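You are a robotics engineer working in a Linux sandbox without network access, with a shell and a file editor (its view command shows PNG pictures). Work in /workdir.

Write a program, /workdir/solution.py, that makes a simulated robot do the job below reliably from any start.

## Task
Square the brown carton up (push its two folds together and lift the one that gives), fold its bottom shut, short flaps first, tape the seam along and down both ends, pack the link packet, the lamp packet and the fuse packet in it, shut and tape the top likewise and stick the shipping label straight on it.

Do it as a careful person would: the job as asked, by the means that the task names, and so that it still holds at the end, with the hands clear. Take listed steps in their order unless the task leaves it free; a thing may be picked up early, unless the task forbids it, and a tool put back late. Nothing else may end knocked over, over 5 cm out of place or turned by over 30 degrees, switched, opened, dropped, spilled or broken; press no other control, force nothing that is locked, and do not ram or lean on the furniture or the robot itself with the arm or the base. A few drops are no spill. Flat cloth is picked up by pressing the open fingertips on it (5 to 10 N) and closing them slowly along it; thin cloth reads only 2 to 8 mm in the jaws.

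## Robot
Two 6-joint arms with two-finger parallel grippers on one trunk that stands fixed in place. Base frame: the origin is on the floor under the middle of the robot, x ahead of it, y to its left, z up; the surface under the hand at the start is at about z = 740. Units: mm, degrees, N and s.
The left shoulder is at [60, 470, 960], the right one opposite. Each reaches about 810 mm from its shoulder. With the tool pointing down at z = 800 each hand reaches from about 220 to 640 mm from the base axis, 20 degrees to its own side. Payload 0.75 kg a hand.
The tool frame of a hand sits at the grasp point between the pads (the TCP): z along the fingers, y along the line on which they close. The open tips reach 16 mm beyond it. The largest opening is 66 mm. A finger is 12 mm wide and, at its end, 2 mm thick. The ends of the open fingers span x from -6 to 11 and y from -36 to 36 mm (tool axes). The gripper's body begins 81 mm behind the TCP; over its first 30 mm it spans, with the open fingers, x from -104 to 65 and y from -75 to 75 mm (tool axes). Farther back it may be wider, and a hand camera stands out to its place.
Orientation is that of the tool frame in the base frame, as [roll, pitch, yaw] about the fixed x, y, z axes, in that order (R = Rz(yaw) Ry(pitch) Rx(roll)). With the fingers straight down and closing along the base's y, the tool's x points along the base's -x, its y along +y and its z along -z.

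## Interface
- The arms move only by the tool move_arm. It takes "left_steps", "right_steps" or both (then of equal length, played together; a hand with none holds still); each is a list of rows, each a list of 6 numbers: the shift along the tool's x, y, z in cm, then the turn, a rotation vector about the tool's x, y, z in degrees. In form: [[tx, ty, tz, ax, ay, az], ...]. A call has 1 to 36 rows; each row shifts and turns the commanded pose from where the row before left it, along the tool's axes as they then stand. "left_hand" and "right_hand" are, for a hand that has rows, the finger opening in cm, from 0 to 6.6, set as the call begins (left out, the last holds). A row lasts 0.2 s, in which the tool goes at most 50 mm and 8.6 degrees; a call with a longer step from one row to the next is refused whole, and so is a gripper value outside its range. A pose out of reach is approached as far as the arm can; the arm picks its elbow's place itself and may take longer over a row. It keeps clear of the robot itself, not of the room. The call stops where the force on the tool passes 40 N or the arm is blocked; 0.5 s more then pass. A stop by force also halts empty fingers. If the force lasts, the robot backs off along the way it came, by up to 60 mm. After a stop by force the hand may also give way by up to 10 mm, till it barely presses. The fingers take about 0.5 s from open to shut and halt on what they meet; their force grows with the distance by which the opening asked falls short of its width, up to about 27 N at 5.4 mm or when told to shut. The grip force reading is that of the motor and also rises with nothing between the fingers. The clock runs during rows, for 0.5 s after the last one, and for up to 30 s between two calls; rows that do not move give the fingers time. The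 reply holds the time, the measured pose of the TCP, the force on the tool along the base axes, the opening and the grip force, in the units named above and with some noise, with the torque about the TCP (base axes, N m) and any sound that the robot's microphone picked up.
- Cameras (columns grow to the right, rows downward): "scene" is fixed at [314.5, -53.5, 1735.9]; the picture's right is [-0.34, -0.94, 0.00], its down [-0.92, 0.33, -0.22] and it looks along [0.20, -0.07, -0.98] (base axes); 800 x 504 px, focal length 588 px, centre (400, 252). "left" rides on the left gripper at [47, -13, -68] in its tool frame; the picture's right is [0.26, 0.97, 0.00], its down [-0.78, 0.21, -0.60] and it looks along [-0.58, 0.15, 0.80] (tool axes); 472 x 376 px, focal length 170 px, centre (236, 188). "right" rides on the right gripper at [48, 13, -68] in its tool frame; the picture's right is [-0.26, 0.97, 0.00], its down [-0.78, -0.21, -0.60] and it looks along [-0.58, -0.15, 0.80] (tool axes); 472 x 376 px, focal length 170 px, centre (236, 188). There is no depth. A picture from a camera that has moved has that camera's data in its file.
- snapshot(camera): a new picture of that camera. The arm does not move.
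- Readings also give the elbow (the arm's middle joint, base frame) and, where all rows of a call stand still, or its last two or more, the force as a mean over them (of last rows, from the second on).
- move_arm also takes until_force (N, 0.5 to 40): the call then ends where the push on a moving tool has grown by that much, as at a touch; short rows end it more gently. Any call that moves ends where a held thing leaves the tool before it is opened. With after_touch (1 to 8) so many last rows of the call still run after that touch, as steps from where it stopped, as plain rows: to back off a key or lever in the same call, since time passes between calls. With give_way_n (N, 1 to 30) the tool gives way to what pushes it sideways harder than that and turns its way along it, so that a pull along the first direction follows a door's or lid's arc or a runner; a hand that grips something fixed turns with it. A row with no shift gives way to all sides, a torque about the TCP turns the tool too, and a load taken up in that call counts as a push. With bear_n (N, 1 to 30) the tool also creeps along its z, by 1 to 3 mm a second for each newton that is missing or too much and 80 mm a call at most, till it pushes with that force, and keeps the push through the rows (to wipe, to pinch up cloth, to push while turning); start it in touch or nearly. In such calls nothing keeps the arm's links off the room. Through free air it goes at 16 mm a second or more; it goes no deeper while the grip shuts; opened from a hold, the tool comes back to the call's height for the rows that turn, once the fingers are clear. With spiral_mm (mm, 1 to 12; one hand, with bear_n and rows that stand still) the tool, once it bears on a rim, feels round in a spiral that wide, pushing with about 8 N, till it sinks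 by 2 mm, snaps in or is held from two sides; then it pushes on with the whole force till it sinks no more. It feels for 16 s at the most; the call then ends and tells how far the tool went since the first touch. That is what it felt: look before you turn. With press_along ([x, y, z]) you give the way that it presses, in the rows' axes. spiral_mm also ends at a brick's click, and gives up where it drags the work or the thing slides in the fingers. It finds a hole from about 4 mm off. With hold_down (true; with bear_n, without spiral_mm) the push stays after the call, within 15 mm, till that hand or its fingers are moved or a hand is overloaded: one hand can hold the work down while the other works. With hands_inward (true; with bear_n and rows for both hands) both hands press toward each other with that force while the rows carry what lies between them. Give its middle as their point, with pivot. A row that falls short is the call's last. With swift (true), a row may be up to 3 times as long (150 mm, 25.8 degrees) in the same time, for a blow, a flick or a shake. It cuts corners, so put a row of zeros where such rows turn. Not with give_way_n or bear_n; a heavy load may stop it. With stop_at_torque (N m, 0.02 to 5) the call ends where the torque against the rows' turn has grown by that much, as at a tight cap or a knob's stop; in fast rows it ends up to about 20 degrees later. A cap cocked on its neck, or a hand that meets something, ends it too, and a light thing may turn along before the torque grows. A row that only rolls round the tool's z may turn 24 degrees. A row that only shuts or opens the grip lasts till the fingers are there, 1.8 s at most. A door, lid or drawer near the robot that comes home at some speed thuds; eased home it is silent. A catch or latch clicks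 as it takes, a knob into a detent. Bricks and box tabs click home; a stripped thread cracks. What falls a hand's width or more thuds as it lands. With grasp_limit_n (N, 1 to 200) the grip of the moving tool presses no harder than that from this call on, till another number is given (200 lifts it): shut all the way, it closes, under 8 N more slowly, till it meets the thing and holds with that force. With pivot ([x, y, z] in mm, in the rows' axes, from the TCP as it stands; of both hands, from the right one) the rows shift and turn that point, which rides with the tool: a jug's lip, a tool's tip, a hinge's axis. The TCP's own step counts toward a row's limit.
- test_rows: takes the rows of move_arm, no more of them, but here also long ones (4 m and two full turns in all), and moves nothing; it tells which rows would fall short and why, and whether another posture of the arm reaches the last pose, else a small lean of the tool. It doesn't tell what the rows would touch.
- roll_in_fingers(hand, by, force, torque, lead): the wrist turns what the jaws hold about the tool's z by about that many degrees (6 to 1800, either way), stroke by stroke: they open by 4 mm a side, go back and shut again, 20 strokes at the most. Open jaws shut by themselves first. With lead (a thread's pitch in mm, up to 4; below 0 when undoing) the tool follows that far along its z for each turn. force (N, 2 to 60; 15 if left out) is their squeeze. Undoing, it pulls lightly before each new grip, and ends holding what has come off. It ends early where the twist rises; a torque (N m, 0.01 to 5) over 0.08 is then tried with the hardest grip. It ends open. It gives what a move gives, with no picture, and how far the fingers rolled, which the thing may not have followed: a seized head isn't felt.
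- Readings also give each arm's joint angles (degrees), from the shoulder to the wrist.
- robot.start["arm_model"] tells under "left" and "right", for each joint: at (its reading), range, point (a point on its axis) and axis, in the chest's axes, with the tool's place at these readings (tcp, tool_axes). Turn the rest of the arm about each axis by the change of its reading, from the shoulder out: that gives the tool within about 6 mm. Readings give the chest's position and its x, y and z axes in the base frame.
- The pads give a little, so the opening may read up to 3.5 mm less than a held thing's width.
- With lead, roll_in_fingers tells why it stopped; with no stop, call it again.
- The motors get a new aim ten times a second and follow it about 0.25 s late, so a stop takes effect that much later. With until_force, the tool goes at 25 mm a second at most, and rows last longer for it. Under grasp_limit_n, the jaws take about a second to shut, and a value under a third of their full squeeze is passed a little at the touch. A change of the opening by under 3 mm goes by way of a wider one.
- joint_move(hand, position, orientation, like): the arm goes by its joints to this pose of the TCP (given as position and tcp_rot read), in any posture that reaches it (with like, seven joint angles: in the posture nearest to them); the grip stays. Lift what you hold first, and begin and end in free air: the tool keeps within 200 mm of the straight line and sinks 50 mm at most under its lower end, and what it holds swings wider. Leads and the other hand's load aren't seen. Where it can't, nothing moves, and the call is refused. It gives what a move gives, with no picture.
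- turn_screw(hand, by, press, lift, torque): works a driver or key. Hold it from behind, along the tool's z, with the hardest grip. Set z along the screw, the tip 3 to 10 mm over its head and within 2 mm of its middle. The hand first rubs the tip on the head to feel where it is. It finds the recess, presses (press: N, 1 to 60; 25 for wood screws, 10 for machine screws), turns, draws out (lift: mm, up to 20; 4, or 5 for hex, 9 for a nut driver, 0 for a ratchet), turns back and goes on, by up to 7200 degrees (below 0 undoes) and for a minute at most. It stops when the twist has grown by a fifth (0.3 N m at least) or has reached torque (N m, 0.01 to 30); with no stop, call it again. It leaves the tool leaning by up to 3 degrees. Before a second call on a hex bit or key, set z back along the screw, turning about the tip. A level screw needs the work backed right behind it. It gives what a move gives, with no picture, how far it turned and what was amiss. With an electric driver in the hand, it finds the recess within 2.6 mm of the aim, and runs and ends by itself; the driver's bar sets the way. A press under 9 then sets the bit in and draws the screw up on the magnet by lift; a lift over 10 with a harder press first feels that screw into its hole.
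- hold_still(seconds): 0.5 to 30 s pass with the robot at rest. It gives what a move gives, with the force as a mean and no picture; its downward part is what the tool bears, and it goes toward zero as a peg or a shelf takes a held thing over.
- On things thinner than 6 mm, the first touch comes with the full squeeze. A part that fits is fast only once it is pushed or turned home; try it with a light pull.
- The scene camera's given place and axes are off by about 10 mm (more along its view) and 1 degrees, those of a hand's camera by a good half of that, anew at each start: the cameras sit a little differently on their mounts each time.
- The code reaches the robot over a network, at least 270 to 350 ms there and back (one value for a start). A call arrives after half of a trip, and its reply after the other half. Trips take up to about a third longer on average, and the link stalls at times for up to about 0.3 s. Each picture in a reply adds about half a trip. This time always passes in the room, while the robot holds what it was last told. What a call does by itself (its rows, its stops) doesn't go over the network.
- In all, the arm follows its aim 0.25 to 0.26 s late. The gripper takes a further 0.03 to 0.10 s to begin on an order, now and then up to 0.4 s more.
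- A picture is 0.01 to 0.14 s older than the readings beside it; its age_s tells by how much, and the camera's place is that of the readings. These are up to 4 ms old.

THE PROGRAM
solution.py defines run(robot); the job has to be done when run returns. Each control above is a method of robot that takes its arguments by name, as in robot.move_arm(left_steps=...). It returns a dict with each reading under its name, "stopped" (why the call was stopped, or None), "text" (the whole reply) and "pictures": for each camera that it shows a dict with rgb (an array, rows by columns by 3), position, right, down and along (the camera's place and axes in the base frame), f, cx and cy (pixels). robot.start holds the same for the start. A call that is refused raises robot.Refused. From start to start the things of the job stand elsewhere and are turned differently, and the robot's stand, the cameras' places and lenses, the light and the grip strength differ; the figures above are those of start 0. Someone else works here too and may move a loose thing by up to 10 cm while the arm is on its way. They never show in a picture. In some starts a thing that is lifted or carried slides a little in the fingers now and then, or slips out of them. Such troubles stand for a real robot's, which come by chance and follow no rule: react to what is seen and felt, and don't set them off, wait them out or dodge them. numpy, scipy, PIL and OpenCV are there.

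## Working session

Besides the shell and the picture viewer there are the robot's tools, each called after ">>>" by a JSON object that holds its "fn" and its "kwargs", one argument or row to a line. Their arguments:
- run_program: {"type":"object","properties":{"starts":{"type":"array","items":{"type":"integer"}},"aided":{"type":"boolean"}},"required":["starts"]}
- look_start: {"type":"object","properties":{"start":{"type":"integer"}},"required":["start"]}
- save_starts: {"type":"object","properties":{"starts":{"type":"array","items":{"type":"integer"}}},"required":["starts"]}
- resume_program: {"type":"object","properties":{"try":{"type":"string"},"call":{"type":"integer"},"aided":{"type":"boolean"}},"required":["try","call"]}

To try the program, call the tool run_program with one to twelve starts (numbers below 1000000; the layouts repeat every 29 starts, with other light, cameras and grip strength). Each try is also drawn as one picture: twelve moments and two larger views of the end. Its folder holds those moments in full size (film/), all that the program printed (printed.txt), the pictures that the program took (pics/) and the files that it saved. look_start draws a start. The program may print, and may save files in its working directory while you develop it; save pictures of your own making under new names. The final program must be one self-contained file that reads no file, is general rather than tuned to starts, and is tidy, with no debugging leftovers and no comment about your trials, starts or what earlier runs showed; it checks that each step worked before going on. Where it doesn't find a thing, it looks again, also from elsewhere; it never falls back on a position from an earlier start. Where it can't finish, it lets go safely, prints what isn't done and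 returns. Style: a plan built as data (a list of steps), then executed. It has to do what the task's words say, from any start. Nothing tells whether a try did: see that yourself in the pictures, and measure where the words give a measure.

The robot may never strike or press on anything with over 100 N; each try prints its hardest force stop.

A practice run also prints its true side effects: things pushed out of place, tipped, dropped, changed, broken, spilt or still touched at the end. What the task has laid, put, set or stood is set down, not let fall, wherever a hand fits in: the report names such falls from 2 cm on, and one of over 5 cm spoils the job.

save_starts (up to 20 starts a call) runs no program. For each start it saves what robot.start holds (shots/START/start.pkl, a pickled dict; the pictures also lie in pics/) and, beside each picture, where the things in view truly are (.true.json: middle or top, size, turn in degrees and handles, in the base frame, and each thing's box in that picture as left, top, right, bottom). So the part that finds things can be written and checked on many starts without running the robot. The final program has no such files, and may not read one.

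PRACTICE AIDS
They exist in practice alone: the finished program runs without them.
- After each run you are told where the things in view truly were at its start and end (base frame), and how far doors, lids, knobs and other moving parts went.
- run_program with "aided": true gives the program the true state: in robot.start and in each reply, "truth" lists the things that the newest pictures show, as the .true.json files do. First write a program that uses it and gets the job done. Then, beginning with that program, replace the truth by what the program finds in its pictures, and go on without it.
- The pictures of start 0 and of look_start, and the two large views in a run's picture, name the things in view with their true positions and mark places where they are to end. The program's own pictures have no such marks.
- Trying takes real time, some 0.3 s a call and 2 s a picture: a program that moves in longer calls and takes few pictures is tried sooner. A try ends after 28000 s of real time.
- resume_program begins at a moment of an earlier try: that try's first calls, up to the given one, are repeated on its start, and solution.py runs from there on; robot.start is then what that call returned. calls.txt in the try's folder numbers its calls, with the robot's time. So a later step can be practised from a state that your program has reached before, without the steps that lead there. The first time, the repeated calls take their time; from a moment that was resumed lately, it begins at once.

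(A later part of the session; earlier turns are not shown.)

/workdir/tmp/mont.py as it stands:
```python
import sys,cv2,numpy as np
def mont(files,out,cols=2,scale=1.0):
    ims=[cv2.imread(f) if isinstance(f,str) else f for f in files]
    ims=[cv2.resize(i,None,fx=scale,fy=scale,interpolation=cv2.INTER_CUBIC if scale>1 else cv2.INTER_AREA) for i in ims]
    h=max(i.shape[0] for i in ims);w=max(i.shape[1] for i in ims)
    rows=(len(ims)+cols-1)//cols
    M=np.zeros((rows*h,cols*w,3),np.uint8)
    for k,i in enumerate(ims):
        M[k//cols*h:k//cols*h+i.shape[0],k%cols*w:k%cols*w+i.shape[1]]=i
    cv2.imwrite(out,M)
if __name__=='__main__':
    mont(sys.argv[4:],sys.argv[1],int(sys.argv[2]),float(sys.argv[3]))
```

```bash
cd /workdir; cat src/c_vision.py src/d_things.py src/e_calibrate.py src/f_bench.py
```

```text
# ---------------------------------------------------------------- seeing

# Colours as (log red/green, log blue/green), less those of the blue table.
COLOURS = {"table": (0.0, 0.0), "grey": (0.2, -0.21), "card": (0.4, -0.52), "tape": (0.6, -0.85),
           "fuse": (0.71, -0.77), "lamp": (0.39, -1.52), "link": (0.65, 0.23), "red": (1.16, -0.29)}
SPREAD = {"table": 0.15, "grey": 0.12, "card": 0.18, "tape": 0.2,
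          "fuse": 0.22, "lamp": 0.55, "link": 0.3, "red": 0.4}


def camera_pose(picture):
    return pose(picture["position"], aim(picture["along"], x=np.array(picture["right"])))


def sample(image, pixels):
    pixels = np.clip(np.nan_to_num(pixels, nan=-9), -9, 9999).astype(np.float32)
    return cv2.remap(image, pixels[..., 0], pixels[..., 1], cv2.INTER_LINEAR, borderMode=cv2.BORDER_CONSTANT)


class View:
    """A picture, its camera, and what colour each pixel has."""

    def __init__(self, name, picture, balance=None):
        self.name = name
        self.rgb = picture["rgb"].astype(np.float32)
        self.f, self.centre = picture["f"], np.array([picture["cx"], picture["cy"]]) - 0.5
        self.size = np.array(self.rgb.shape[1::-1])
        self.given = self.camera = camera_pose(picture)
        self.q, self.blockers, self.maps = None, [], {}
        log = np.log(cv2.GaussianBlur(self.rgb, (0, 0), 0.7) + 4)
        tone = np.dstack([log[..., 0] - log[..., 1], log[..., 2] - log[..., 1], log.max(2)])
        self.balance = np.array([-0.16, 0.15, 4.65]) if balance is None else balance
        for spread in (0.16, 0.08, 0.05):
            blue = (np.linalg.norm(tone[..., :2] - self.balance[:2], axis=2) < spread) & (tone[..., 2] > 3.9)
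            if blue.sum() > 3000:
                self.balance = np.median(tone[blue], 0)
        self.tone = (tone - self.balance).astype(np.float32)

    def shows(self, kinds):
        """For each pixel, from 0 to 1, how much it looks like any of the kinds named."""
        if kinds not in self.maps:
            light = self.tone[..., 2]
            if " " in kinds:
                value = np.max([self.shows(kind) for kind in kinds.split()], 0)
            elif kinds == "white":
                value = self.shows("grey") * np.clip((light - 0.1) / 0.15, 0, 1)
            elif kinds == "dark":
                value = np.clip((-light - 0.35) / 0.2, 0, 1) * (1 - self.shows("table card tape link"))
            else:
                off = np.linalg.norm(self.tone[..., :2] - np.float32(COLOURS[kinds]), axis=2)
                value = np.clip(2.5 - 2 * off / SPREAD[kinds], 0, 1) * np.clip((light + 1.7) / 0.3, 0, 1)
            self.maps[kinds] = value.astype(np.float32)
        return self.maps[kinds]

    def project(self, points, camera=None):
        p = at(inv(self.camera if camera is None else camera), points)
        return p[..., :2] / np.maximum(p[..., 2:], 1e-3) * self.f + self.centre

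    def rays(self, pixels):
        flat = np.column_stack([(pixels - self.centre) / self.f, np.ones(len(pixels))])
        return unit(flat) @ self.camera[:3, :3].T

    def holds(self, pixels, margin=3):
        return ((pixels > margin) & (pixels < self.size - 1 - margin)).all(-1)

    def outline(self, parts, spacing=5.0):
        """Points on the outline of the parts: part index, place on it, pixel and outward normal."""
        eye, rows = self.camera[:3, 3], [np.zeros((0, 13))]
        for i, (solid, T) in enumerate(parts):
            for a, b in solid.outline(at(inv(T), eye)):
                n = max(1, int(np.linalg.norm(b - a) / spacing))
                local = a + (b - a) * ((np.arange(n) + 0.5) / n)[:, None]
                inner = local + 0.01 * (solid.points.mean(0) - local)
                rows.append(np.column_stack([np.full(n, i), local, at(T, local),
                                             at(T, local + unit(b - a)), at(T, inner)]))
        rows = np.vstack(rows)
        rows = rows[self.holds(self.project(rows[:, 4:7]))]
        pixel, onward, inner = (self.project(rows[:, k:k + 3]) for k in (4, 7, 10))
        normal = unit(onward - pixel)[:, ::-1] * (1, -1)
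        normal *= -np.sign(((inner - pixel) * normal).sum(1))[:, None]
        clear = np.ones(len(rows), bool)
        for out in (0.3, 3.0):
            clear &= cast(parts, eye, self.rays(pixel + out * normal))[1] < 0
        if self.blockers:
            away = np.linalg.norm(rows[:, 4:7] - eye, axis=1)
            for out in (-4.0, 4.0):
                clear &= cast(self.blockers, eye, self.rays(pixel + out * normal))[0] > away
        return rows[clear, 0].astype(int), rows[clear, 1:4], pixel[clear], normal[clear]

    def marks(self, parts, inside, outside, reach, spacing=5.0):
        """Where the outline is really seen, within reach pixels: like outline, with the share found."""
        index, local, pixel, normal = self.outline(parts, spacing)
        if not len(index):
            return index, local, pixel, normal, 0
        along = np.arange(-reach - 4, reach + 4.1, 0.5)
        line = pixel[:, None] + along[None, :, None] * normal[:, None]
        own = sample(self.shows(inside), line)
        other = sample(self.shows(outside) if outside else 1 - self.shows(inside), line)
        k = np.arange(8, len(along) - 8)
        step = np.mean([other[:, k + j] - other[:, k - j] for j in range(1, 7)], 0)
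        score = np.minimum(step, np.max([own[:, k - j] for j in range(3, 9)], 0)) - 0.15 * abs(along[k]) / reach
        shift, found = along[k[score.argmax(1)]], score.max(1) > 0.45
        for _ in range(2):
            strip = sample(self.rgb, pixel[:, None] + (shift[:, None] + np.arange(-2.5, 2.6, 0.5))[..., None] * normal[:, None])
            if inside != "white":
                strip = strip - strip.mean(2, keepdims=True)
            change = strip[:, -1:] - strip[:, :1]
            share = ((strip - strip[:, :1]) * change).sum(2) / ((change ** 2).sum(2) + 1e-3)
            shift = shift + np.clip(2.75 - 0.5 * share.sum(1), -1, 1)
        seen = pixel + shift[:, None] * normal
        found &= self.holds(seen)
        return index[found], local[found], seen[found], normal[found], len(found)


def misses(view, poses, marks, camera=None):
    """Pixels by which the marked outline points miss where they were seen."""
    index, local, seen, normal, _ = marks
    T = np.asarray(poses)[index]
    points = np.einsum("nij,nj->ni", T[:, :3, :3], local) + T[:, :3, 3]
    return ((view.project(points, camera) - seen) * normal).sum(1)


def robust(residual, x, scale, rounds=4):
    """Gauss-Newton steps on pixel misses that heed outliers little; x is in units of its spread."""
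    for _ in range(rounds):
        miss = residual(x)
        J = np.column_stack([(residual(x + 1e-3 * e) - miss) * 1e3 for e in np.eye(len(x))])
        weight = 0.15 / scale ** 2 / (1 + (miss / scale) ** 2)
        x = x - np.linalg.solve(J.T @ (J * weight[:, None]) + np.eye(len(x)), J.T @ (weight * miss) + x)
    return x


def fit(views, build, guess, spread, inside, outside="table", reaches=(14, 8, 4, 3)):
    """Fit a model's numbers to its outline; gives them and the share of the outline that agrees."""
    guess, spread = np.asarray(guess, float), np.asarray(spread, float)
    x = np.zeros(len(guess))
    for reach in reaches:
        marks = [view.marks(build(guess + x * spread), inside, outside, reach) for view in views]

        def residual(x, marks=marks):
            poses = [T for _, T in build(guess + x * spread)]
            return np.concatenate([misses(view, poses, m) for view, m in zip(views, marks)])
        x = robust(residual, x, reach / 4, 3)
    return guess + x * spread, (abs(residual(x)) < 1.5).sum() / max(20, sum(m[-1] for m in marks))


def search(views, kinds, height, shape, yaws, area=((200, 800), (-750, 400)), against="table"):
    """The place and turn on the table at which a flat shape, given as polygons, fits a colour best."""
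    cell = 4.0
    xs, ys = np.arange(*area[0], cell), np.arange(*area[1], cell)
    grid = np.stack(np.broadcast_arrays(xs[None, :], ys[:, None], TABLE + height), -1)
    votes = np.array([sample(v.shows(kinds) - v.shows(against), v.project(grid)) for v in views])
    evidence = (votes.sum(0) / np.maximum(abs(votes).sum(0), 1)).astype(np.float32)
    half = int(max(np.linalg.norm(p, axis=1).max() for p in shape) / cell) + 5
    best = (-np.inf, None)
    for yaw in yaws:
        stamp = np.zeros((2 * half + 1, 2 * half + 1), np.float32)
        for polygon in shape:
            cv2.fillPoly(stamp, [np.int32((polygon @ spin(Z * yaw)[:2, :2].T / cell + half) * 16)], 1, shift=4)
        rim = cv2.dilate(stamp, np.ones((7, 7))) - stamp
        score = cv2.filter2D(evidence, -1, 0.6 * stamp / stamp.sum() - 0.4 * rim / rim.sum(),
                             borderType=cv2.BORDER_CONSTANT)
        row, column = np.unravel_index(score.argmax(), score.shape)
        if score[row, column] > best[0]:
            best = (score[row, column], np.array([xs[column], ys[row], yaw]))
    return best[1], best[0]


def oblong(xs, ys):
    return np.array([(xs[0], ys[0]), (xs[1], ys[0]), (xs[1], ys[1]), (xs[0], ys[1])], float)


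# ---------------------------------------------------------------- the things

LONG, WIDE, CARD, FLAP = 200.0, 140.0, 3.5, 71.5     # the carton's inner size, board and flaps
WALLS = (("front", LONG, 48.0), ("right", WIDE, 44.0), ("back", LONG, 48.0), ("left", WIDE, 44.0))
WALL_SOLIDS = [block((0, length), (-half, half), (-CARD, 0)) for _, length, half in WALLS]
FLAP_SOLIDS = {end: [block((3, length - 3), (0, end * FLAP), (-CARD, 0)) for _, length, _ in WALLS]
               for end in (-1, 1)}
FLAT_SKEW = 2.2
FLAT_SHAPE = [oblong((-100, 240), (-119, 119))]
PACKETS = {"link": (50.0, 110.0, 35.0), "lamp": (52.0, 85.0, 38.0), "fuse": (45.0, 85.0, 30.0)}
PACKET_SOLIDS = {name: block((-w / 2, w / 2), (-l / 2, l / 2), (0, h)) for name, (w, l, h) in PACKETS.items()}
TABLE_SOLID = block((0, 1000), (-1000, 0), (-0.01, 0))


def carton_parts(T, skew=FLAT_SKEW, bottom=(0, 0, 0, 0), top=(0, 0, 0, 0)):
    """Walls, bottom flaps and top flaps. T lies on the front wall's outer face, y toward the top."""
    hinge, walls = T @ pose((-LONG / 2, 0, CARD)), []
    for (_, length, _), bend in zip(WALLS, (skew, 180 - skew) * 2):
        walls.append(hinge)
        hinge = hinge @ pose(X * length, spin(-Y * bend))
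    parts = list(zip(WALL_SOLIDS, walls))
    for end, angles in ((-1, bottom), (1, top)):
        parts += [(solid, wall @ pose(Y * end * half, spin(X * end * angle)))
                  for solid, wall, (_, _, half), angle in zip(FLAP_SOLIDS[end], walls, WALLS, angles)]
    return parts


# A carton's state: where its middle is, its yaw, its roll about its length, its skew, its flaps.
PLACE, ROLL, SKEW, FLAPS = slice(0, 3), 3, 4, {-1: slice(5, 9), 1: slice(9, 13)}


def carton_model(state):
    """The pose of the middle of a carton that rests on the table, and its parts."""
    skew = np.radians(state[SKEW])
    middle = on_table(*state[PLACE]) @ pose(R=spin(X * state[ROLL]))
    corner = pose((-WIDE / 2 * np.cos(skew), 0, -CARD - WIDE / 2 * np.sin(skew)))
    parts = carton_parts(middle @ corner, state[SKEW], state[FLAPS[-1]], state[FLAPS[1]])
    lift = pose(Z * (TABLE - min(at(T, solid.points)[:, 2].min() for solid, T in parts)))
    return lift @ middle, [(solid, lift @ T) for solid, T in parts]


FLAT_PARTS = carton_parts(np.eye(4))


def flat_parts(place):
    T = on_table(*place)
    return [(solid, T @ part) for solid, part in FLAT_PARTS]


def find_flat(views):
    return search(views, "card", 10, FLAT_SHAPE, np.arange(-175, 5, 5))


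def find_packet(views, name, area=((200, 760), (-330, 420))):
    width, length, height = PACKETS[name]
    shape = [oblong((-width / 2, width / 2), (-length / 2, length / 2))]
    return search(views, name, height, shape, np.arange(-90, 90, 7.5), area, "table card")


# ---------------------------------------------------------------- calibration

ARM_SPREAD = np.array([1.2, 0.5, 0.5, 3, 2, 3, 4, 4, 2, 0.3, 0.3, 0.7, 0.7, 1.0, 0.3, 0.3, 0.3])
SCENE_SPREAD = np.array([8, 8, 20, 0.8, 0.8, 0.8])
FINGERS_SEEN = np.array([0, 15, 80.0])      # about where a hand camera sees its own fingers


def mount_from_fingers(arm, views):
    """Where a hand's camera sits, from the outline of its own open fingers."""
    light = np.mean([np.minimum(view.rgb.max(2), 140) for view in views], 0).astype(np.float32)
    view = View(arm.name, {"rgb": views[0].rgb, "f": views[0].f, "cx": views[0].centre[0] + 0.5,
                           "cy": views[0].centre[1] + 0.5, "position": arm.given_mount[:3, 3],
                           "along": arm.given_mount[:3, 2], "right": arm.given_mount[:3, 0]})
    _, points, _, normal = view.outline([(finger(arm.opening, side), np.eye(4)) for side in (1, -1)], 1.5)
    points, normal = points[points[:, 2] > -19], normal[points[:, 2] > -19]
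    shift = np.zeros(3)
    for step, count, width in ((1.5, 12, 4.0), (0.5, 5, 2.0), (0.15, 5, 1.0)):
        span = step * np.arange(-count, count + 1)
        shifts = shift + np.array(list(itertools.product(span, span, 2 * span)))
        seen = at(inv(arm.given_mount), points)[None] - shifts[:, None]
        pixels = seen[..., :2] / seen[..., 2:] * view.f + view.centre
        contrast = sample(light, pixels + width * normal) - sample(light, pixels - width * normal)
        shift = shifts[(contrast * view.holds(pixels, 5)).sum(1).argmax()]
    return arm.given_mount @ pose(shift)


def calibrate(body, views):
    """Fit the joint offsets and camera places to the carton, the packets and the table's edges.

    Gives the scene camera's pose, the places found and, for each view, the share that agrees.
    """
    mounts = {name: mount_from_fingers(arm, [v for v in views if v.name == name])
              for name, arm in body.arms.items()}
    things = {"carton": (flat_parts, find_flat(views)[0], "card", "table", 8)}
    for name, solid in PACKET_SOLIDS.items():
        place, score = find_packet(views, name)
        if score > 0.2:
            things[name] = (lambda p, solid=solid: [(solid, on_table(*p))], place, name, "table", 8)
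    corner = search(views, "table", 0, [oblong((0, 400), (-800, 0))], np.arange(-12, 13, 2),
                    ((100, 700), (-560, 560)), "grey")[0]
    things["table"] = (lambda p: [(TABLE_SOLID, on_table(*p))], corner, "table", "grey", 25)

    def unpack(x):
        for k, (name, arm) in enumerate(body.arms.items()):
            v = x[17 * k:17 * k + 17] * ARM_SPREAD
            arm.offset = v[:6]
            arm.base = pose(v[6:9]) @ about(arm.shoulder, (v[9], v[10], 0))
            arm.mount = mounts[name] @ pose(v[11:14]) @ about(FINGERS_SEEN, v[14:17])
        shift = x[34:40] * SCENE_SPREAD
        for view in views:
            arm = body.arms.get(view.name)
            view.camera = arm.place(view.q) @ arm.mount if arm else view.given @ pose(shift[:3], spin(shift[3:]))
        return {name: thing[1] + x[40 + 3 * k:43 + 3 * k] * (30, 30, 8)
                for k, (name, thing) in enumerate(things.items())}

    x = np.zeros(40 + 3 * len(things))
    for reach in (30, 24, 16, 10, 6, 4, 3):
        places = unpack(x)
        marks = {name: [view.marks(build(places[name]), inside, outside, reach, spacing) for view in views]
                 for name, (build, _, inside, outside, spacing) in things.items()}

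        def residual(x, marks=marks):
            poses = {name: np.array([T for _, T in things[name][0](p)]) for name, p in unpack(x).items()}
            return np.concatenate([misses(view, poses[name], m)
                                   for name in things for view, m in zip(views, marks[name]) if len(m[0])])
        x = robust(residual, x, reach / 6, 3)
    places = unpack(x)
    poses = [T for _, T in flat_parts(places["carton"])]
    shares = [((abs(misses(view, poses, m)) < 1).sum() + 5) / (m[-1] + 5) for view, m in zip(views, marks["carton"])]
    return places, np.array(shares)


# ---------------------------------------------------------------- the bench

def tilted(tilt, toward, yaw):
    """Tool axes: fingers down, turned by yaw, then leant so that they point toward a heading."""
    return spin(spin(Z * toward) @ -Y * tilt) @ spin(Z * yaw) @ DOWN


SURVEY = {"left": ((430, 150, 920, 45, -135, -135), (440, 70, 940, 45, -60, -60), (400, -30, 900, 30, -60, -90),
                   (340, 210, 930, 45, -60, 135), (500, -30, 910, 45, -90, 90), (310, -100, 930, 30, -60, 45)),
          "right": ((460, -470, 970, 30, -105, 120), (330, -260, 920, 30, -15, 45), (420, -20, 920, 30, -30, 30),
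                    (460, -370, 920, 30, 60, -105), (390, -40, 910, 15, 150, -45), (420, -200, 910, 30, 165, -90))}
HAND_SOLIDS = [block((-22, 30), (-75, 75), (-112, -81)), block((-30, 30), (-30, 30), (-225, -110)),
               block((-130, -62), (-32, 32), (-165, -105)), block((36, 66), (-26, 26), (-95, -62))]


def whole_finger(opening, side):
    corners = [(0, -1, 14), (10, -1, 14), (0, 1, 14), (10, 1, 14), (-22, 4, -55), (30, 4, -55),
               (-22, 24, -55), (30, 24, -55), (-20, 4, -81), (20, 4, -81), (-20, 22, -81), (20, 22, -81)]
    return Solid([(x, side * (opening / 2 + y), z) for x, y, z in corners])


class Bench(Body):
    """The robot with its cameras, and what it knows of the table."""

    def __init__(self, robot):
        super().__init__(robot)
        self.balance, self.scene, self.places = {}, None, {}

    def look(self, name):
        view = View(name, self.robot.snapshot(camera=name)["pictures"][name], self.balance.get(name))
        self.balance[name] = view.balance
        if name in HANDS:
            arm = self.arms[name]
            arm.q = view.q = arm.refine(view.given @ inv(arm.given_mount), arm.q)
            view.camera = arm.now @ arm.mount
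        elif self.scene is not None:
            view.camera = self.scene
        if self.scene is not None:
            for arm in self.arms.values():
                solids = [whole_finger(arm.opening, side) for side in (1, -1)]
                view.blockers += [(solid, arm.now) for solid in solids + HAND_SOLIDS * (arm.name != name)]
        return view

    def survey(self):
        """Look at the table from many places and calibrate arms and cameras on it."""
        self.park()
        views = [self.look(name) for name in ("scene",) + HANDS]
        for name in HANDS:
            for stand in SURVEY[name]:
                self.swing(name, self.arms[name].solve(pose(stand[:3], tilted(*stand[3:])), UPRIGHT))
                views.append(self.look(name))
            self.park(name)
        self.places, shares = calibrate(self, views)
        self.scene = views[0].camera
        print(self.places, shares)
```

```bash
cd /workdir; cat dev/lib.py dev/exp.py dev/geo.py dev/dry.py
```

```text
import os,glob,pickle,time,sys,json
os.environ.setdefault('OMP_NUM_THREADS','1')
for _f in sorted(glob.glob('/workdir/src/*.py')): exec(compile(open(_f).read(),_f,'exec'))
np.set_printoptions(precision=1, suppress=True, linewidth=200)
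sys.path.append('/workdir/tmp')
from mont import mont
def draw(view,parts=(),s=1.0,col=(0,255,0),im=None):
    if im is None: im=cv2.resize(cv2.cvtColor(np.uint8(view.rgb),cv2.COLOR_RGB2BGR),None,fx=s,fy=s,interpolation=cv2.INTER_CUBIC)
    if len(parts):
        for p in view.outline(parts,4)[2]: cv2.circle(im,tuple(np.int32((p+.5)*s*16-8)),12,col,-1,cv2.LINE_AA,4)
    return im
class Proxy:
    def __init__(s,robot,n=0): s._r=robot; s.n=n; s.start=robot.start; s.last=robot.start; s.Refused=robot.Refused; s.truth={}; s.note(robot.start)
    def note(s,r):
        if 'truth' in r: s.truth={t['name'].replace('brown carton ',''):t for t in r['truth']}
        for l in r.get('text','').split('\n'):
            if l and not l.startswith(('left_','right_','time_s','chest','taken')) and 'joints allow' not in l: print(f'  [{s.n}]',l[:200])
    def __getattr__(s,k):
        def f(**kw):
            s.n+=1; r=getattr(s._r,k)(**kw); s.note(r)
            if 'time_s' in r: s.last=r
            return r
        return f
def sig(r): return np.r_[r['time_s'],r['left_joint angles'],r['right_joint angles']]
def check(b,name,wait=True):
    if wait: b.wait(0.5)
    keep(b)
    p=b.robot; d={k:v for k,v in b.__dict__.items() if k!='robot'}
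    pickle.dump((sig(p.last),p.n,d),open(f'ck_{name}.pkl','wb')); print(f'CK {name} call {p.n} t {p.last["time_s"]}')
def saved(run,call):
    f=open(f'/workdir/runs/{run}/states.pkl','rb'); best=None
    while True:
        try: n,d=pickle.load(f)
        except EOFError: return best
        if n<=call: best=d
def keep(b):
    with open('states.pkl','ab') as f: pickle.dump((b.robot.n,{k:v for k,v in b.__dict__.items() if k not in('robot','views')}),f)
def begin(robot,run=None,call=None,cls=None):
    sys.stdout=open('log.txt','w',buffering=1)
    cls=cls or globals().get('Job',Bench); p=Proxy(robot)
    if run:
        b=cls.__new__(cls); b.__dict__.update(saved(run,call)); b.robot=p; p.n=call; b.resumed=run; return b
    if robot.start['time_s']>0:
        best=None
        for f in sorted(glob.glob('/workdir/runs/*/ck_*.pkl'),key=os.path.getmtime)[::-1][:600]:
            try: s,n,d=pickle.load(open(f,'rb'))
            except Exception: continue
            e=abs(s-sig(robot.start)).sum()
            if best is None or e<best[0]: best=(e,f,n,d)
            if e<.01: break
        b=cls.__new__(cls); b.__dict__.update(best[3]); b.robot=p; p.n=best[2]; b.resumed=best[1].split('ck_')[-1][:-4]; print('resumed',best[1][13:],round(best[0],1))
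        return b
    b=cls(p); b.resumed=None; return b
def cached_survey(b):
    f='/workdir/ck/cal_%s.pkl'%'_'.join(str(x) for x in b.robot.start['pictures']['scene']['position'])
    if os.path.exists(f):
        A,b.scene,b.places,b.balance=pickle.load(open(f,'rb'))
        for h in HANDS: a=b.arms[h]; a.base,a.offset,a.mount,a.given_mount=A[h]; b.jump(h,PARK[h])
    else:
        b.survey(); pickle.dump(({h:(a.base,a.offset,a.mount,a.given_mount) for h,a in b.arms.items()},b.scene,b.places,b.balance),open(f,'wb'))
def tr(b):
    T=b.robot.truth; o=''
    for n,t in T.items():
        if 'now' in t: o+=f" {''.join(w[0] for w in n.split()[:2])}={t['now']:.0f}"
        elif n in('brown carton','red tape gun'): o+=f" {n.split()[-1]}={np.array(t['centre'],int)} y{t['yaw']:.0f} t{t['tilt']}"
    return o
def st(b,h):
    a=b.arms[h]; return f"{h[0]}: tip {at(a.now,TIP)} err {at(a.now,TIP)-at(a.aimed,TIP)} dq {a.q-a.goal} F {a.force} w {a.opening}"
FILM=[]
def shot(b,name='scene',centre=(430,-170,800),size=520,parts=(),tag='',px=380):
    v=b.look(name); im=draw(v,parts)
    if name=='scene':
        c=v.project(np.array(centre,float)); r=size/2*v.f/np.linalg.norm(v.camera[:3,3]-centre); s=px/(2*r)
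        im=cv2.warpAffine(im,np.array([[s,0,px/2-s*c[0]],[0,s,px*.4-s*c[1]]]),(px,int(px*.8)),flags=cv2.INTER_CUBIC)
    else: im=cv2.resize(im[::-1,::-1],(px,int(px*.8)),interpolation=cv2.INTER_AREA)
    im=np.uint8(255*(im/255.)**.75); cv2.putText(im,f'{b.robot.n} {tag}',(3,14),0,.45,(0,255,255),1)
    FILM.append(im); mont(FILM,'m.png',4); return v
START=int(os.getcwd().split('start')[-1].split('_')[0]) if 'start' in os.getcwd() else -1
def tg(b):
    t=b.robot.truth.get('red tape gun')
    if not t: return 'no gun'
    I=inv(b.right.now); c=at(I,t['centre']); h=at(I,t['handles'][0]) if 'handles' in t else c*0; d=c-h
    return f"gun tilt {t['tilt']} in tool: c {c} h {h} swing {np.degrees(np.arctan2(d[0],d[2])):.1f} pry {np.degrees(np.arctan2(d[1],np.hypot(d[0],d[2]))):.1f} low {t['foot_top_z'][0]}"
def true_roller(b):
    """roller frame in the tool: z=u, y=v, x=-w"""
    t=b.robot.truth['red tape gun']; I=inv(b.right.now); c=at(I,t['centre']); d=c-at(I,t['handles'][0])
    R=spin(Y*np.degrees(np.arctan2(d[0],d[2]))); return pose(c+R@[0,-51,143],R)
def s2(b,h,P=None):
    a=b.arms[h]; P=TIP if P is None else P[:3,3]; return f"{h[0]} {at(a.now,P).round()} e{(at(a.now,P)-at(a.aimed,P)).round()} F{a.force.round()}".replace('.','')
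DRY=False
_take=Body.take
def _logged(b,r):
    o=_take(b,r); keep(b)
    with open('joints.txt','a') as f:
        for h,a in b.arms.items():
            J=a.jacobian(a.q); tau=-(np.degrees(J[:3].T@a.force)/1000+J[3:].T@np.array(r[h+'_moment']))
            f.write(' '.join(f'{v:.3f}' for v in np.r_[h=='right',a.q,a.refine(a.told,a.refine(a.told,a.goal))-a.q,tau,a.sag(a.q)])+'\n')
    return o
Body.take=_logged
_look=Bench.look
def _kept(b,name):
    v=_look(b,name)
    pickle.dump(dict(name=name,png=cv2.imencode('.png',np.uint8(v.rgb))[1],f=v.f,centre=v.centre,camera=v.camera,balance=v.balance,
        arms={h:(a.now,a.opening,a.q,[a.base@F for F in a.frames(a.q+a.offset)]) for h,a in b.arms.items()},truth=b.robot.truth,state=getattr(b,'carton',None)),open(f'v{b.robot.n:03d}_{name}.pkl','wb'))
    return v
Bench.look=_kept
def load_view(f):
    d=pickle.load(open(f,'rb')); C=d['camera']
    v=View(d['name'],dict(rgb=cv2.imdecode(d['png'],1),f=d['f'],cx=d['centre'][0]+.5,cy=d['centre'][1]+.5,position=C[:3,3],along=C[:3,2],right=C[:3,0]),d['balance'])
    for h,(T,w,q,F) in d['arms'].items(): v.blockers+=[(s,T) for s in [whole_finger(w,k) for k in (1,-1)]+HAND_SOLIDS*(h!=v.name)]
    v.truth,v.arms,v.state=d['truth'],d['arms'],d['state']; return v
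def true_skew(T):
    for n,f in (('left wall',lambda a:a),('right wall',lambda a:a),('back wall',lambda a:180-a)):
        if n in T: return f(T[n]['now'])
    return 90.
SIDES=('front','right','back','left')
def true_state(T,guess):
    s=np.array(guess,float); s[SKEW]=true_skew(T) if any(n+' wall' in T for n in SIDES) else s[SKEW]
    names=['brown carton']+[n+' wall' for n in SIDES[1:]]+[f'{n} {e} flap' for e in ('bottom','top') for n in SIDES]
    for i,n in enumerate(names[4:]):
        if n in T: s[5+i]=T[n]['now']
    def res(x):
        t=s.copy(); t[:4]=x[:4]; M,parts=carton_model(t)
        r=[at(P,S.points.mean(0))+Z*x[4]-T[n]['centre'] for n,(S,P) in zip(names,parts) if n in T]
        if 'inside' in T: r.append(at(parts[0][1],[100,-42,70])+Z*x[4]-T['inside']['top'])
        return np.r_[np.ravel(r),.002*(x[:4]-s[:4])]
    o=least_squares(res,np.r_[s[:4],0]); s[:4]=o.x[:4]; true_state.extra=(round(o.x[4],1),round(abs(o.fun).max(),1)); return s
def see(b,tag='',name='scene'):
    v=shot(b,name,tag=str(tag))
    if not DRY: b.carton=true_state(b.robot.truth,b.carton); print(tag,'|',b.carton[:5],b.carton[5:].round().astype(int),*true_state.extra)
    return carton_model(b.carton)[0]
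def heard(b): return ' '.join(l for l in b.robot.last.get('text','').split('\n') if l.startswith('heard'))
from lib import *
def shift_packet(b,name,to):
    x,y,yaw=b.places[name]; h=PACKETS[name][2]
    def P(x,y,yaw,z): return tips_at([x,y,TABLE+z],tilted(0,0,yaw))
    yaw=wrap(yaw+90+50,180)-50
    b.jump('left',P(x,y,yaw,90)); b.move(left=P(x,y,yaw,h-20)); b.grip(left=0,limit=12,rows=5)
    b.move(left=[P(x,y,yaw,h+30),P(*to,h+30),P(*to,h-19)],turn=40); b.grip(left=66); b.move(left=P(*to,90))
    b.places[name]=np.array([to[0],to[1],to[2]-90])
def clear6(b):
    shift_packet(b,'fuse',(300,230,-90)); shift_packet(b,'link',(490,220,-90))
def rim(b):
    M=carton_model(b.carton)[0]; return pose(M[:3,3]+48*Z,spin(Z*b.carton[2]))
def short(F,a,r,off=0):
    t=np.interp(a,[0,90,140],[50,42,21]); toe=a<90-t; r=r+10*toe; a=np.radians(a); o=3.5+off
    return {h:F@tips_at([s*(100-r*np.sin(a)+o*np.cos(a)),0,-4+r*np.cos(a)+o*np.sin(a)],tilted(t,90+90*s,90+90*s),TOE if toe else HEEL) for h,s in (('left',-1),('right',1))}
def short_push(F,a,f): return {h:f*F[:3,:3]@[-s*np.cos(np.radians(a)),0,-np.sin(np.radians(a))] for h,s in (('left',-1),('right',1))}
def seq(ds): return {h:[d[h] for d in ds] for h in ds[0]}
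def flap_pt(x,s,a,r,off=0):
    a=np.radians(a); o=3.5+off; return [x,s*(70-r*np.sin(a)+o*np.cos(a)),r*np.cos(a)+o*np.sin(a)]
def pick_gun(b,back=-40):
    b.jump('right',pose([380,-520,900],DOWN)); b.look('right'); t=b.robot.truth.get('red tape gun',{'centre':[464,-506],'yaw':10}); G=b.gun_home=on_table(*t['centre'][:2],t['yaw'])
    u0,w0=-82,39
    g=lambda u,w:G@pose([u,-17,w],DOWN)
    b.move(right=[g(u0,110),g(u0,w0)],right_hand=5); b.settle('right'); b.grip(right=0,rows=5,limit=200)
    def arc(a):
        p=at(about([153,0,0],Y*a),[u0,0,w0]); return g(p[0],p[2])
    P=pose(Z*70)@arc(60)
    b.move(right=[arc(a) for a in range(10,61,10)]+[P,P@pose(R=spin(Y*back))],speed=90,rest=2); b.look('right'); print(tg(b))
    b.Rl=true_roller(b)
def rol(b,F,x,z,lean,y=0):
    return F@pose([x,y,z],spin(Y*lean)@spin(Z*90)@DOWN)@inv(b.Rl)
def put_gun(b):
    G=b.gun_home; u0,w0=-82,39
    def arc(a,tool=0,up=0):
        p=at(about([153,0,0],Y*a),[u0,-17,w0]); return G@pose(p+Z*up,spin(-Y*tool)@DOWN)
    b.move(right=[arc(55,35,90),arc(55,35,10)],push={'right':0*Z},rest=1)
    b.move(right=[arc(55,35,-2),arc(55,0,-2)]+[arc(a,0,-2) for a in (45,35,25,15,7,0)],speed=70,rest=1)
    b.grip(right=50); b.move(right=arc(0,0,90))
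def clamp(M,out,roll,tilt=72,shift=0): return {h:M@pose(Y*shift,spin(X*roll))@tips_at([s*(103.5+out),0,0],tilted(tilt,90+90*s,90+90*s),TOE) for h,s in (('left',-1),('right',1))}
def flip(b,turn,to,first,tilt=72,shift=0,lift=12):
    s=b.carton.copy(); M=carton_model(s)[0]; roll=first-s[ROLL]; C=lambda M,o:clamp(M,o,roll,tilt,shift)
    e=s.copy(); e[:3]=to; e[ROLL]=90*round((s[ROLL]+turn)/90)
    Ms=[pose(Z*lift)@carton_model(x)[0] for x in np.linspace(s,e,7)]; Ms.append(pose(-lift*Z)@Ms[-1])
    for h,w in seq([C(pose(Z*70)@M,35)]+[C(m,0) for m in Ms]).items(): b.jump(h,*w)
    b.move(**C(M,20),left_hand=6.6,right_hand=6.6); b.settle(*HANDS); f=M[:3,0]*5
    b.move(**C(M,0),speed=40); b.move(push={'left':f,'right':-f},rest=1)
    b.move(**seq([C(m,0) for m in Ms]),speed=80,rest=1); print(s2(b,'left'),s2(b,'right'))
    b.move(push={'left':0*Z,'right':0*Z}); b.move(**C(Ms[-1],30),speed=60); b.carton=e; see(b,'flipped')
    b.move(**C(pose(Z*70)@Ms[-1],35))
def pack_poses(name,place,M,x,floor):
    w,l,h=PACKETS[name]; hold=tips_at([0,21,h-12],spin(Z*90)@DOWN)
    P=pose(R=spin(Y*-np.sign(x)*6)@spin(X*15)); low=at(P,PACKET_SOLIDS[name].points)[:,2].min(); tip=at(P@hold,TIP)
    return on_table(*place)@hold, M@pose([x,25-tip[1],floor-low])@P@hold, hold
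from lib import *
def skin(s,step=8):
    if not hasattr(s,'_skin'): s._skin=np.vstack([np.linspace(a,b,int(np.linalg.norm(a-b)/step)+2) for a,b in s.edges])
    return s._skin
def apart(A,B):
    best=(1e9,0,0)
    for i,(a,Ta) in enumerate(A):
        for j,(b,Tb) in enumerate(B):
            T=inv(Tb)@Ta; d=min(b.depth(at(T,skin(a))).min(),a.depth(at(inv(T),skin(b))).min())
            if d<best[0]: best=(round(d,1),i,j)
    return best
GUN=[block((-153,-22),(-28,-6),(14,44)),disc(37,9,55,(3,55),12),block((-22,153),(-62,0),(0,58))]
GUN_IN_ROLLER=inv(pose([143,-51,29],np.column_stack([-Z,Y,X])))
_F={}
def hand(T,w=0,fingers=True):
    if w not in _F: _F[w]=[whole_finger(w,k) for k in (1,-1)]
    return [(s,T) for s in HAND_SOLIDS+_F[w]*fingers]
"""python dev/dry.py START [ck.pkl]: run solution.py on an ideal kinematic robot"""
import sys,os,runpy,pickle
sys.path.insert(0,'/workdir/dev')
import lib
from lib import *
start=int(sys.argv[1]); ck=os.path.abspath(sys.argv[2]) if len(sys.argv)>2 else None
s0=pickle.load(open(f'/workdir/shots/{start%29}/start.pkl','rb'))
class Fake:
    Refused=RuntimeError; start=s0; n=0; last={'time_s':0,'right_finger_force':0,'left_finger_force':0}; truth={}
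    def __getattr__(s,k):
        def f(**kw):
            s.n+=1
            if k=='snapshot': return s0
            s.last['time_s']+=.9+.2*max([len(v) for n,v in kw.items() if n.endswith('_steps')]+[0])+(k=='joint_move')*1.2
            for h in HANDS:
                if h+'_hand' in kw: s.b.arms[h].opening=kw[h+'_hand']*10
            return {}
        return f
def take(b,r):
    for a in b.arms.values(): a.q=a.goal.copy()
def look(b,name):
    v=View(name,s0['pictures'][name]); return v
def begin(robot,run=None,call=None,cls=None):
    cls=cls or getattr(lib,'Job',Bench); b=cls(robot); b.resumed=None; robot.b=b
    if run: b.__dict__.update(saved(run,call)); b.resumed=run
    if ck: b.__dict__.update(pickle.load(open(ck,'rb'))[2]); b.resumed=ck.split('ck_')[-1][:-4]
    for f in glob.glob(f'/workdir/shots/{start%29}/pics/*.true.json'):
        robot.truth.update({t['name'].replace('brown carton ',''):t for t in json.load(open(f))['things']})
    robot.truth.setdefault('red tape gun',{'centre':[464,-506,769],'yaw':10,'tilt':0})
    return b
def survey(b):
    T=b.robot.truth; b.scene=np.eye(4)
    b.places={k:np.r_[T[n]['centre'][:2],T[n]['yaw']] for k,n in (('carton','brown carton'),('link','link packet'),('lamp','lamp packet'),('fuse','fuse packet')) if n in T}; b.places['table']=np.array([280,290,0.])
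    for h in HANDS: b.jump(h,PARK[h])
Body.take=take; Bench.look=look; lib.begin=begin; lib.cached_survey=survey; lib.START=start; lib.DRY=True
lib.shot=lambda b,name='scene',*a,**k:look(b,name); lib.tg=lib.tr=lambda b:''; lib.check=lambda *a,**k:None
lib.true_roller=lambda b:pose([3,-33,241])
os.makedirs('/workdir/tmp/dry',exist_ok=True); os.chdir('/workdir/tmp/dry'); open('m.png','w')
if os.path.exists('/workdir/dev/clash.py'): exec(open('/workdir/dev/clash.py').read())
r=Fake(); g=runpy.run_path('/workdir/solution.py',{'print':lambda *a,**k:None}); g['run'](r); print('dry ok',r.n,'calls',round(r.last['time_s']),'s')
```

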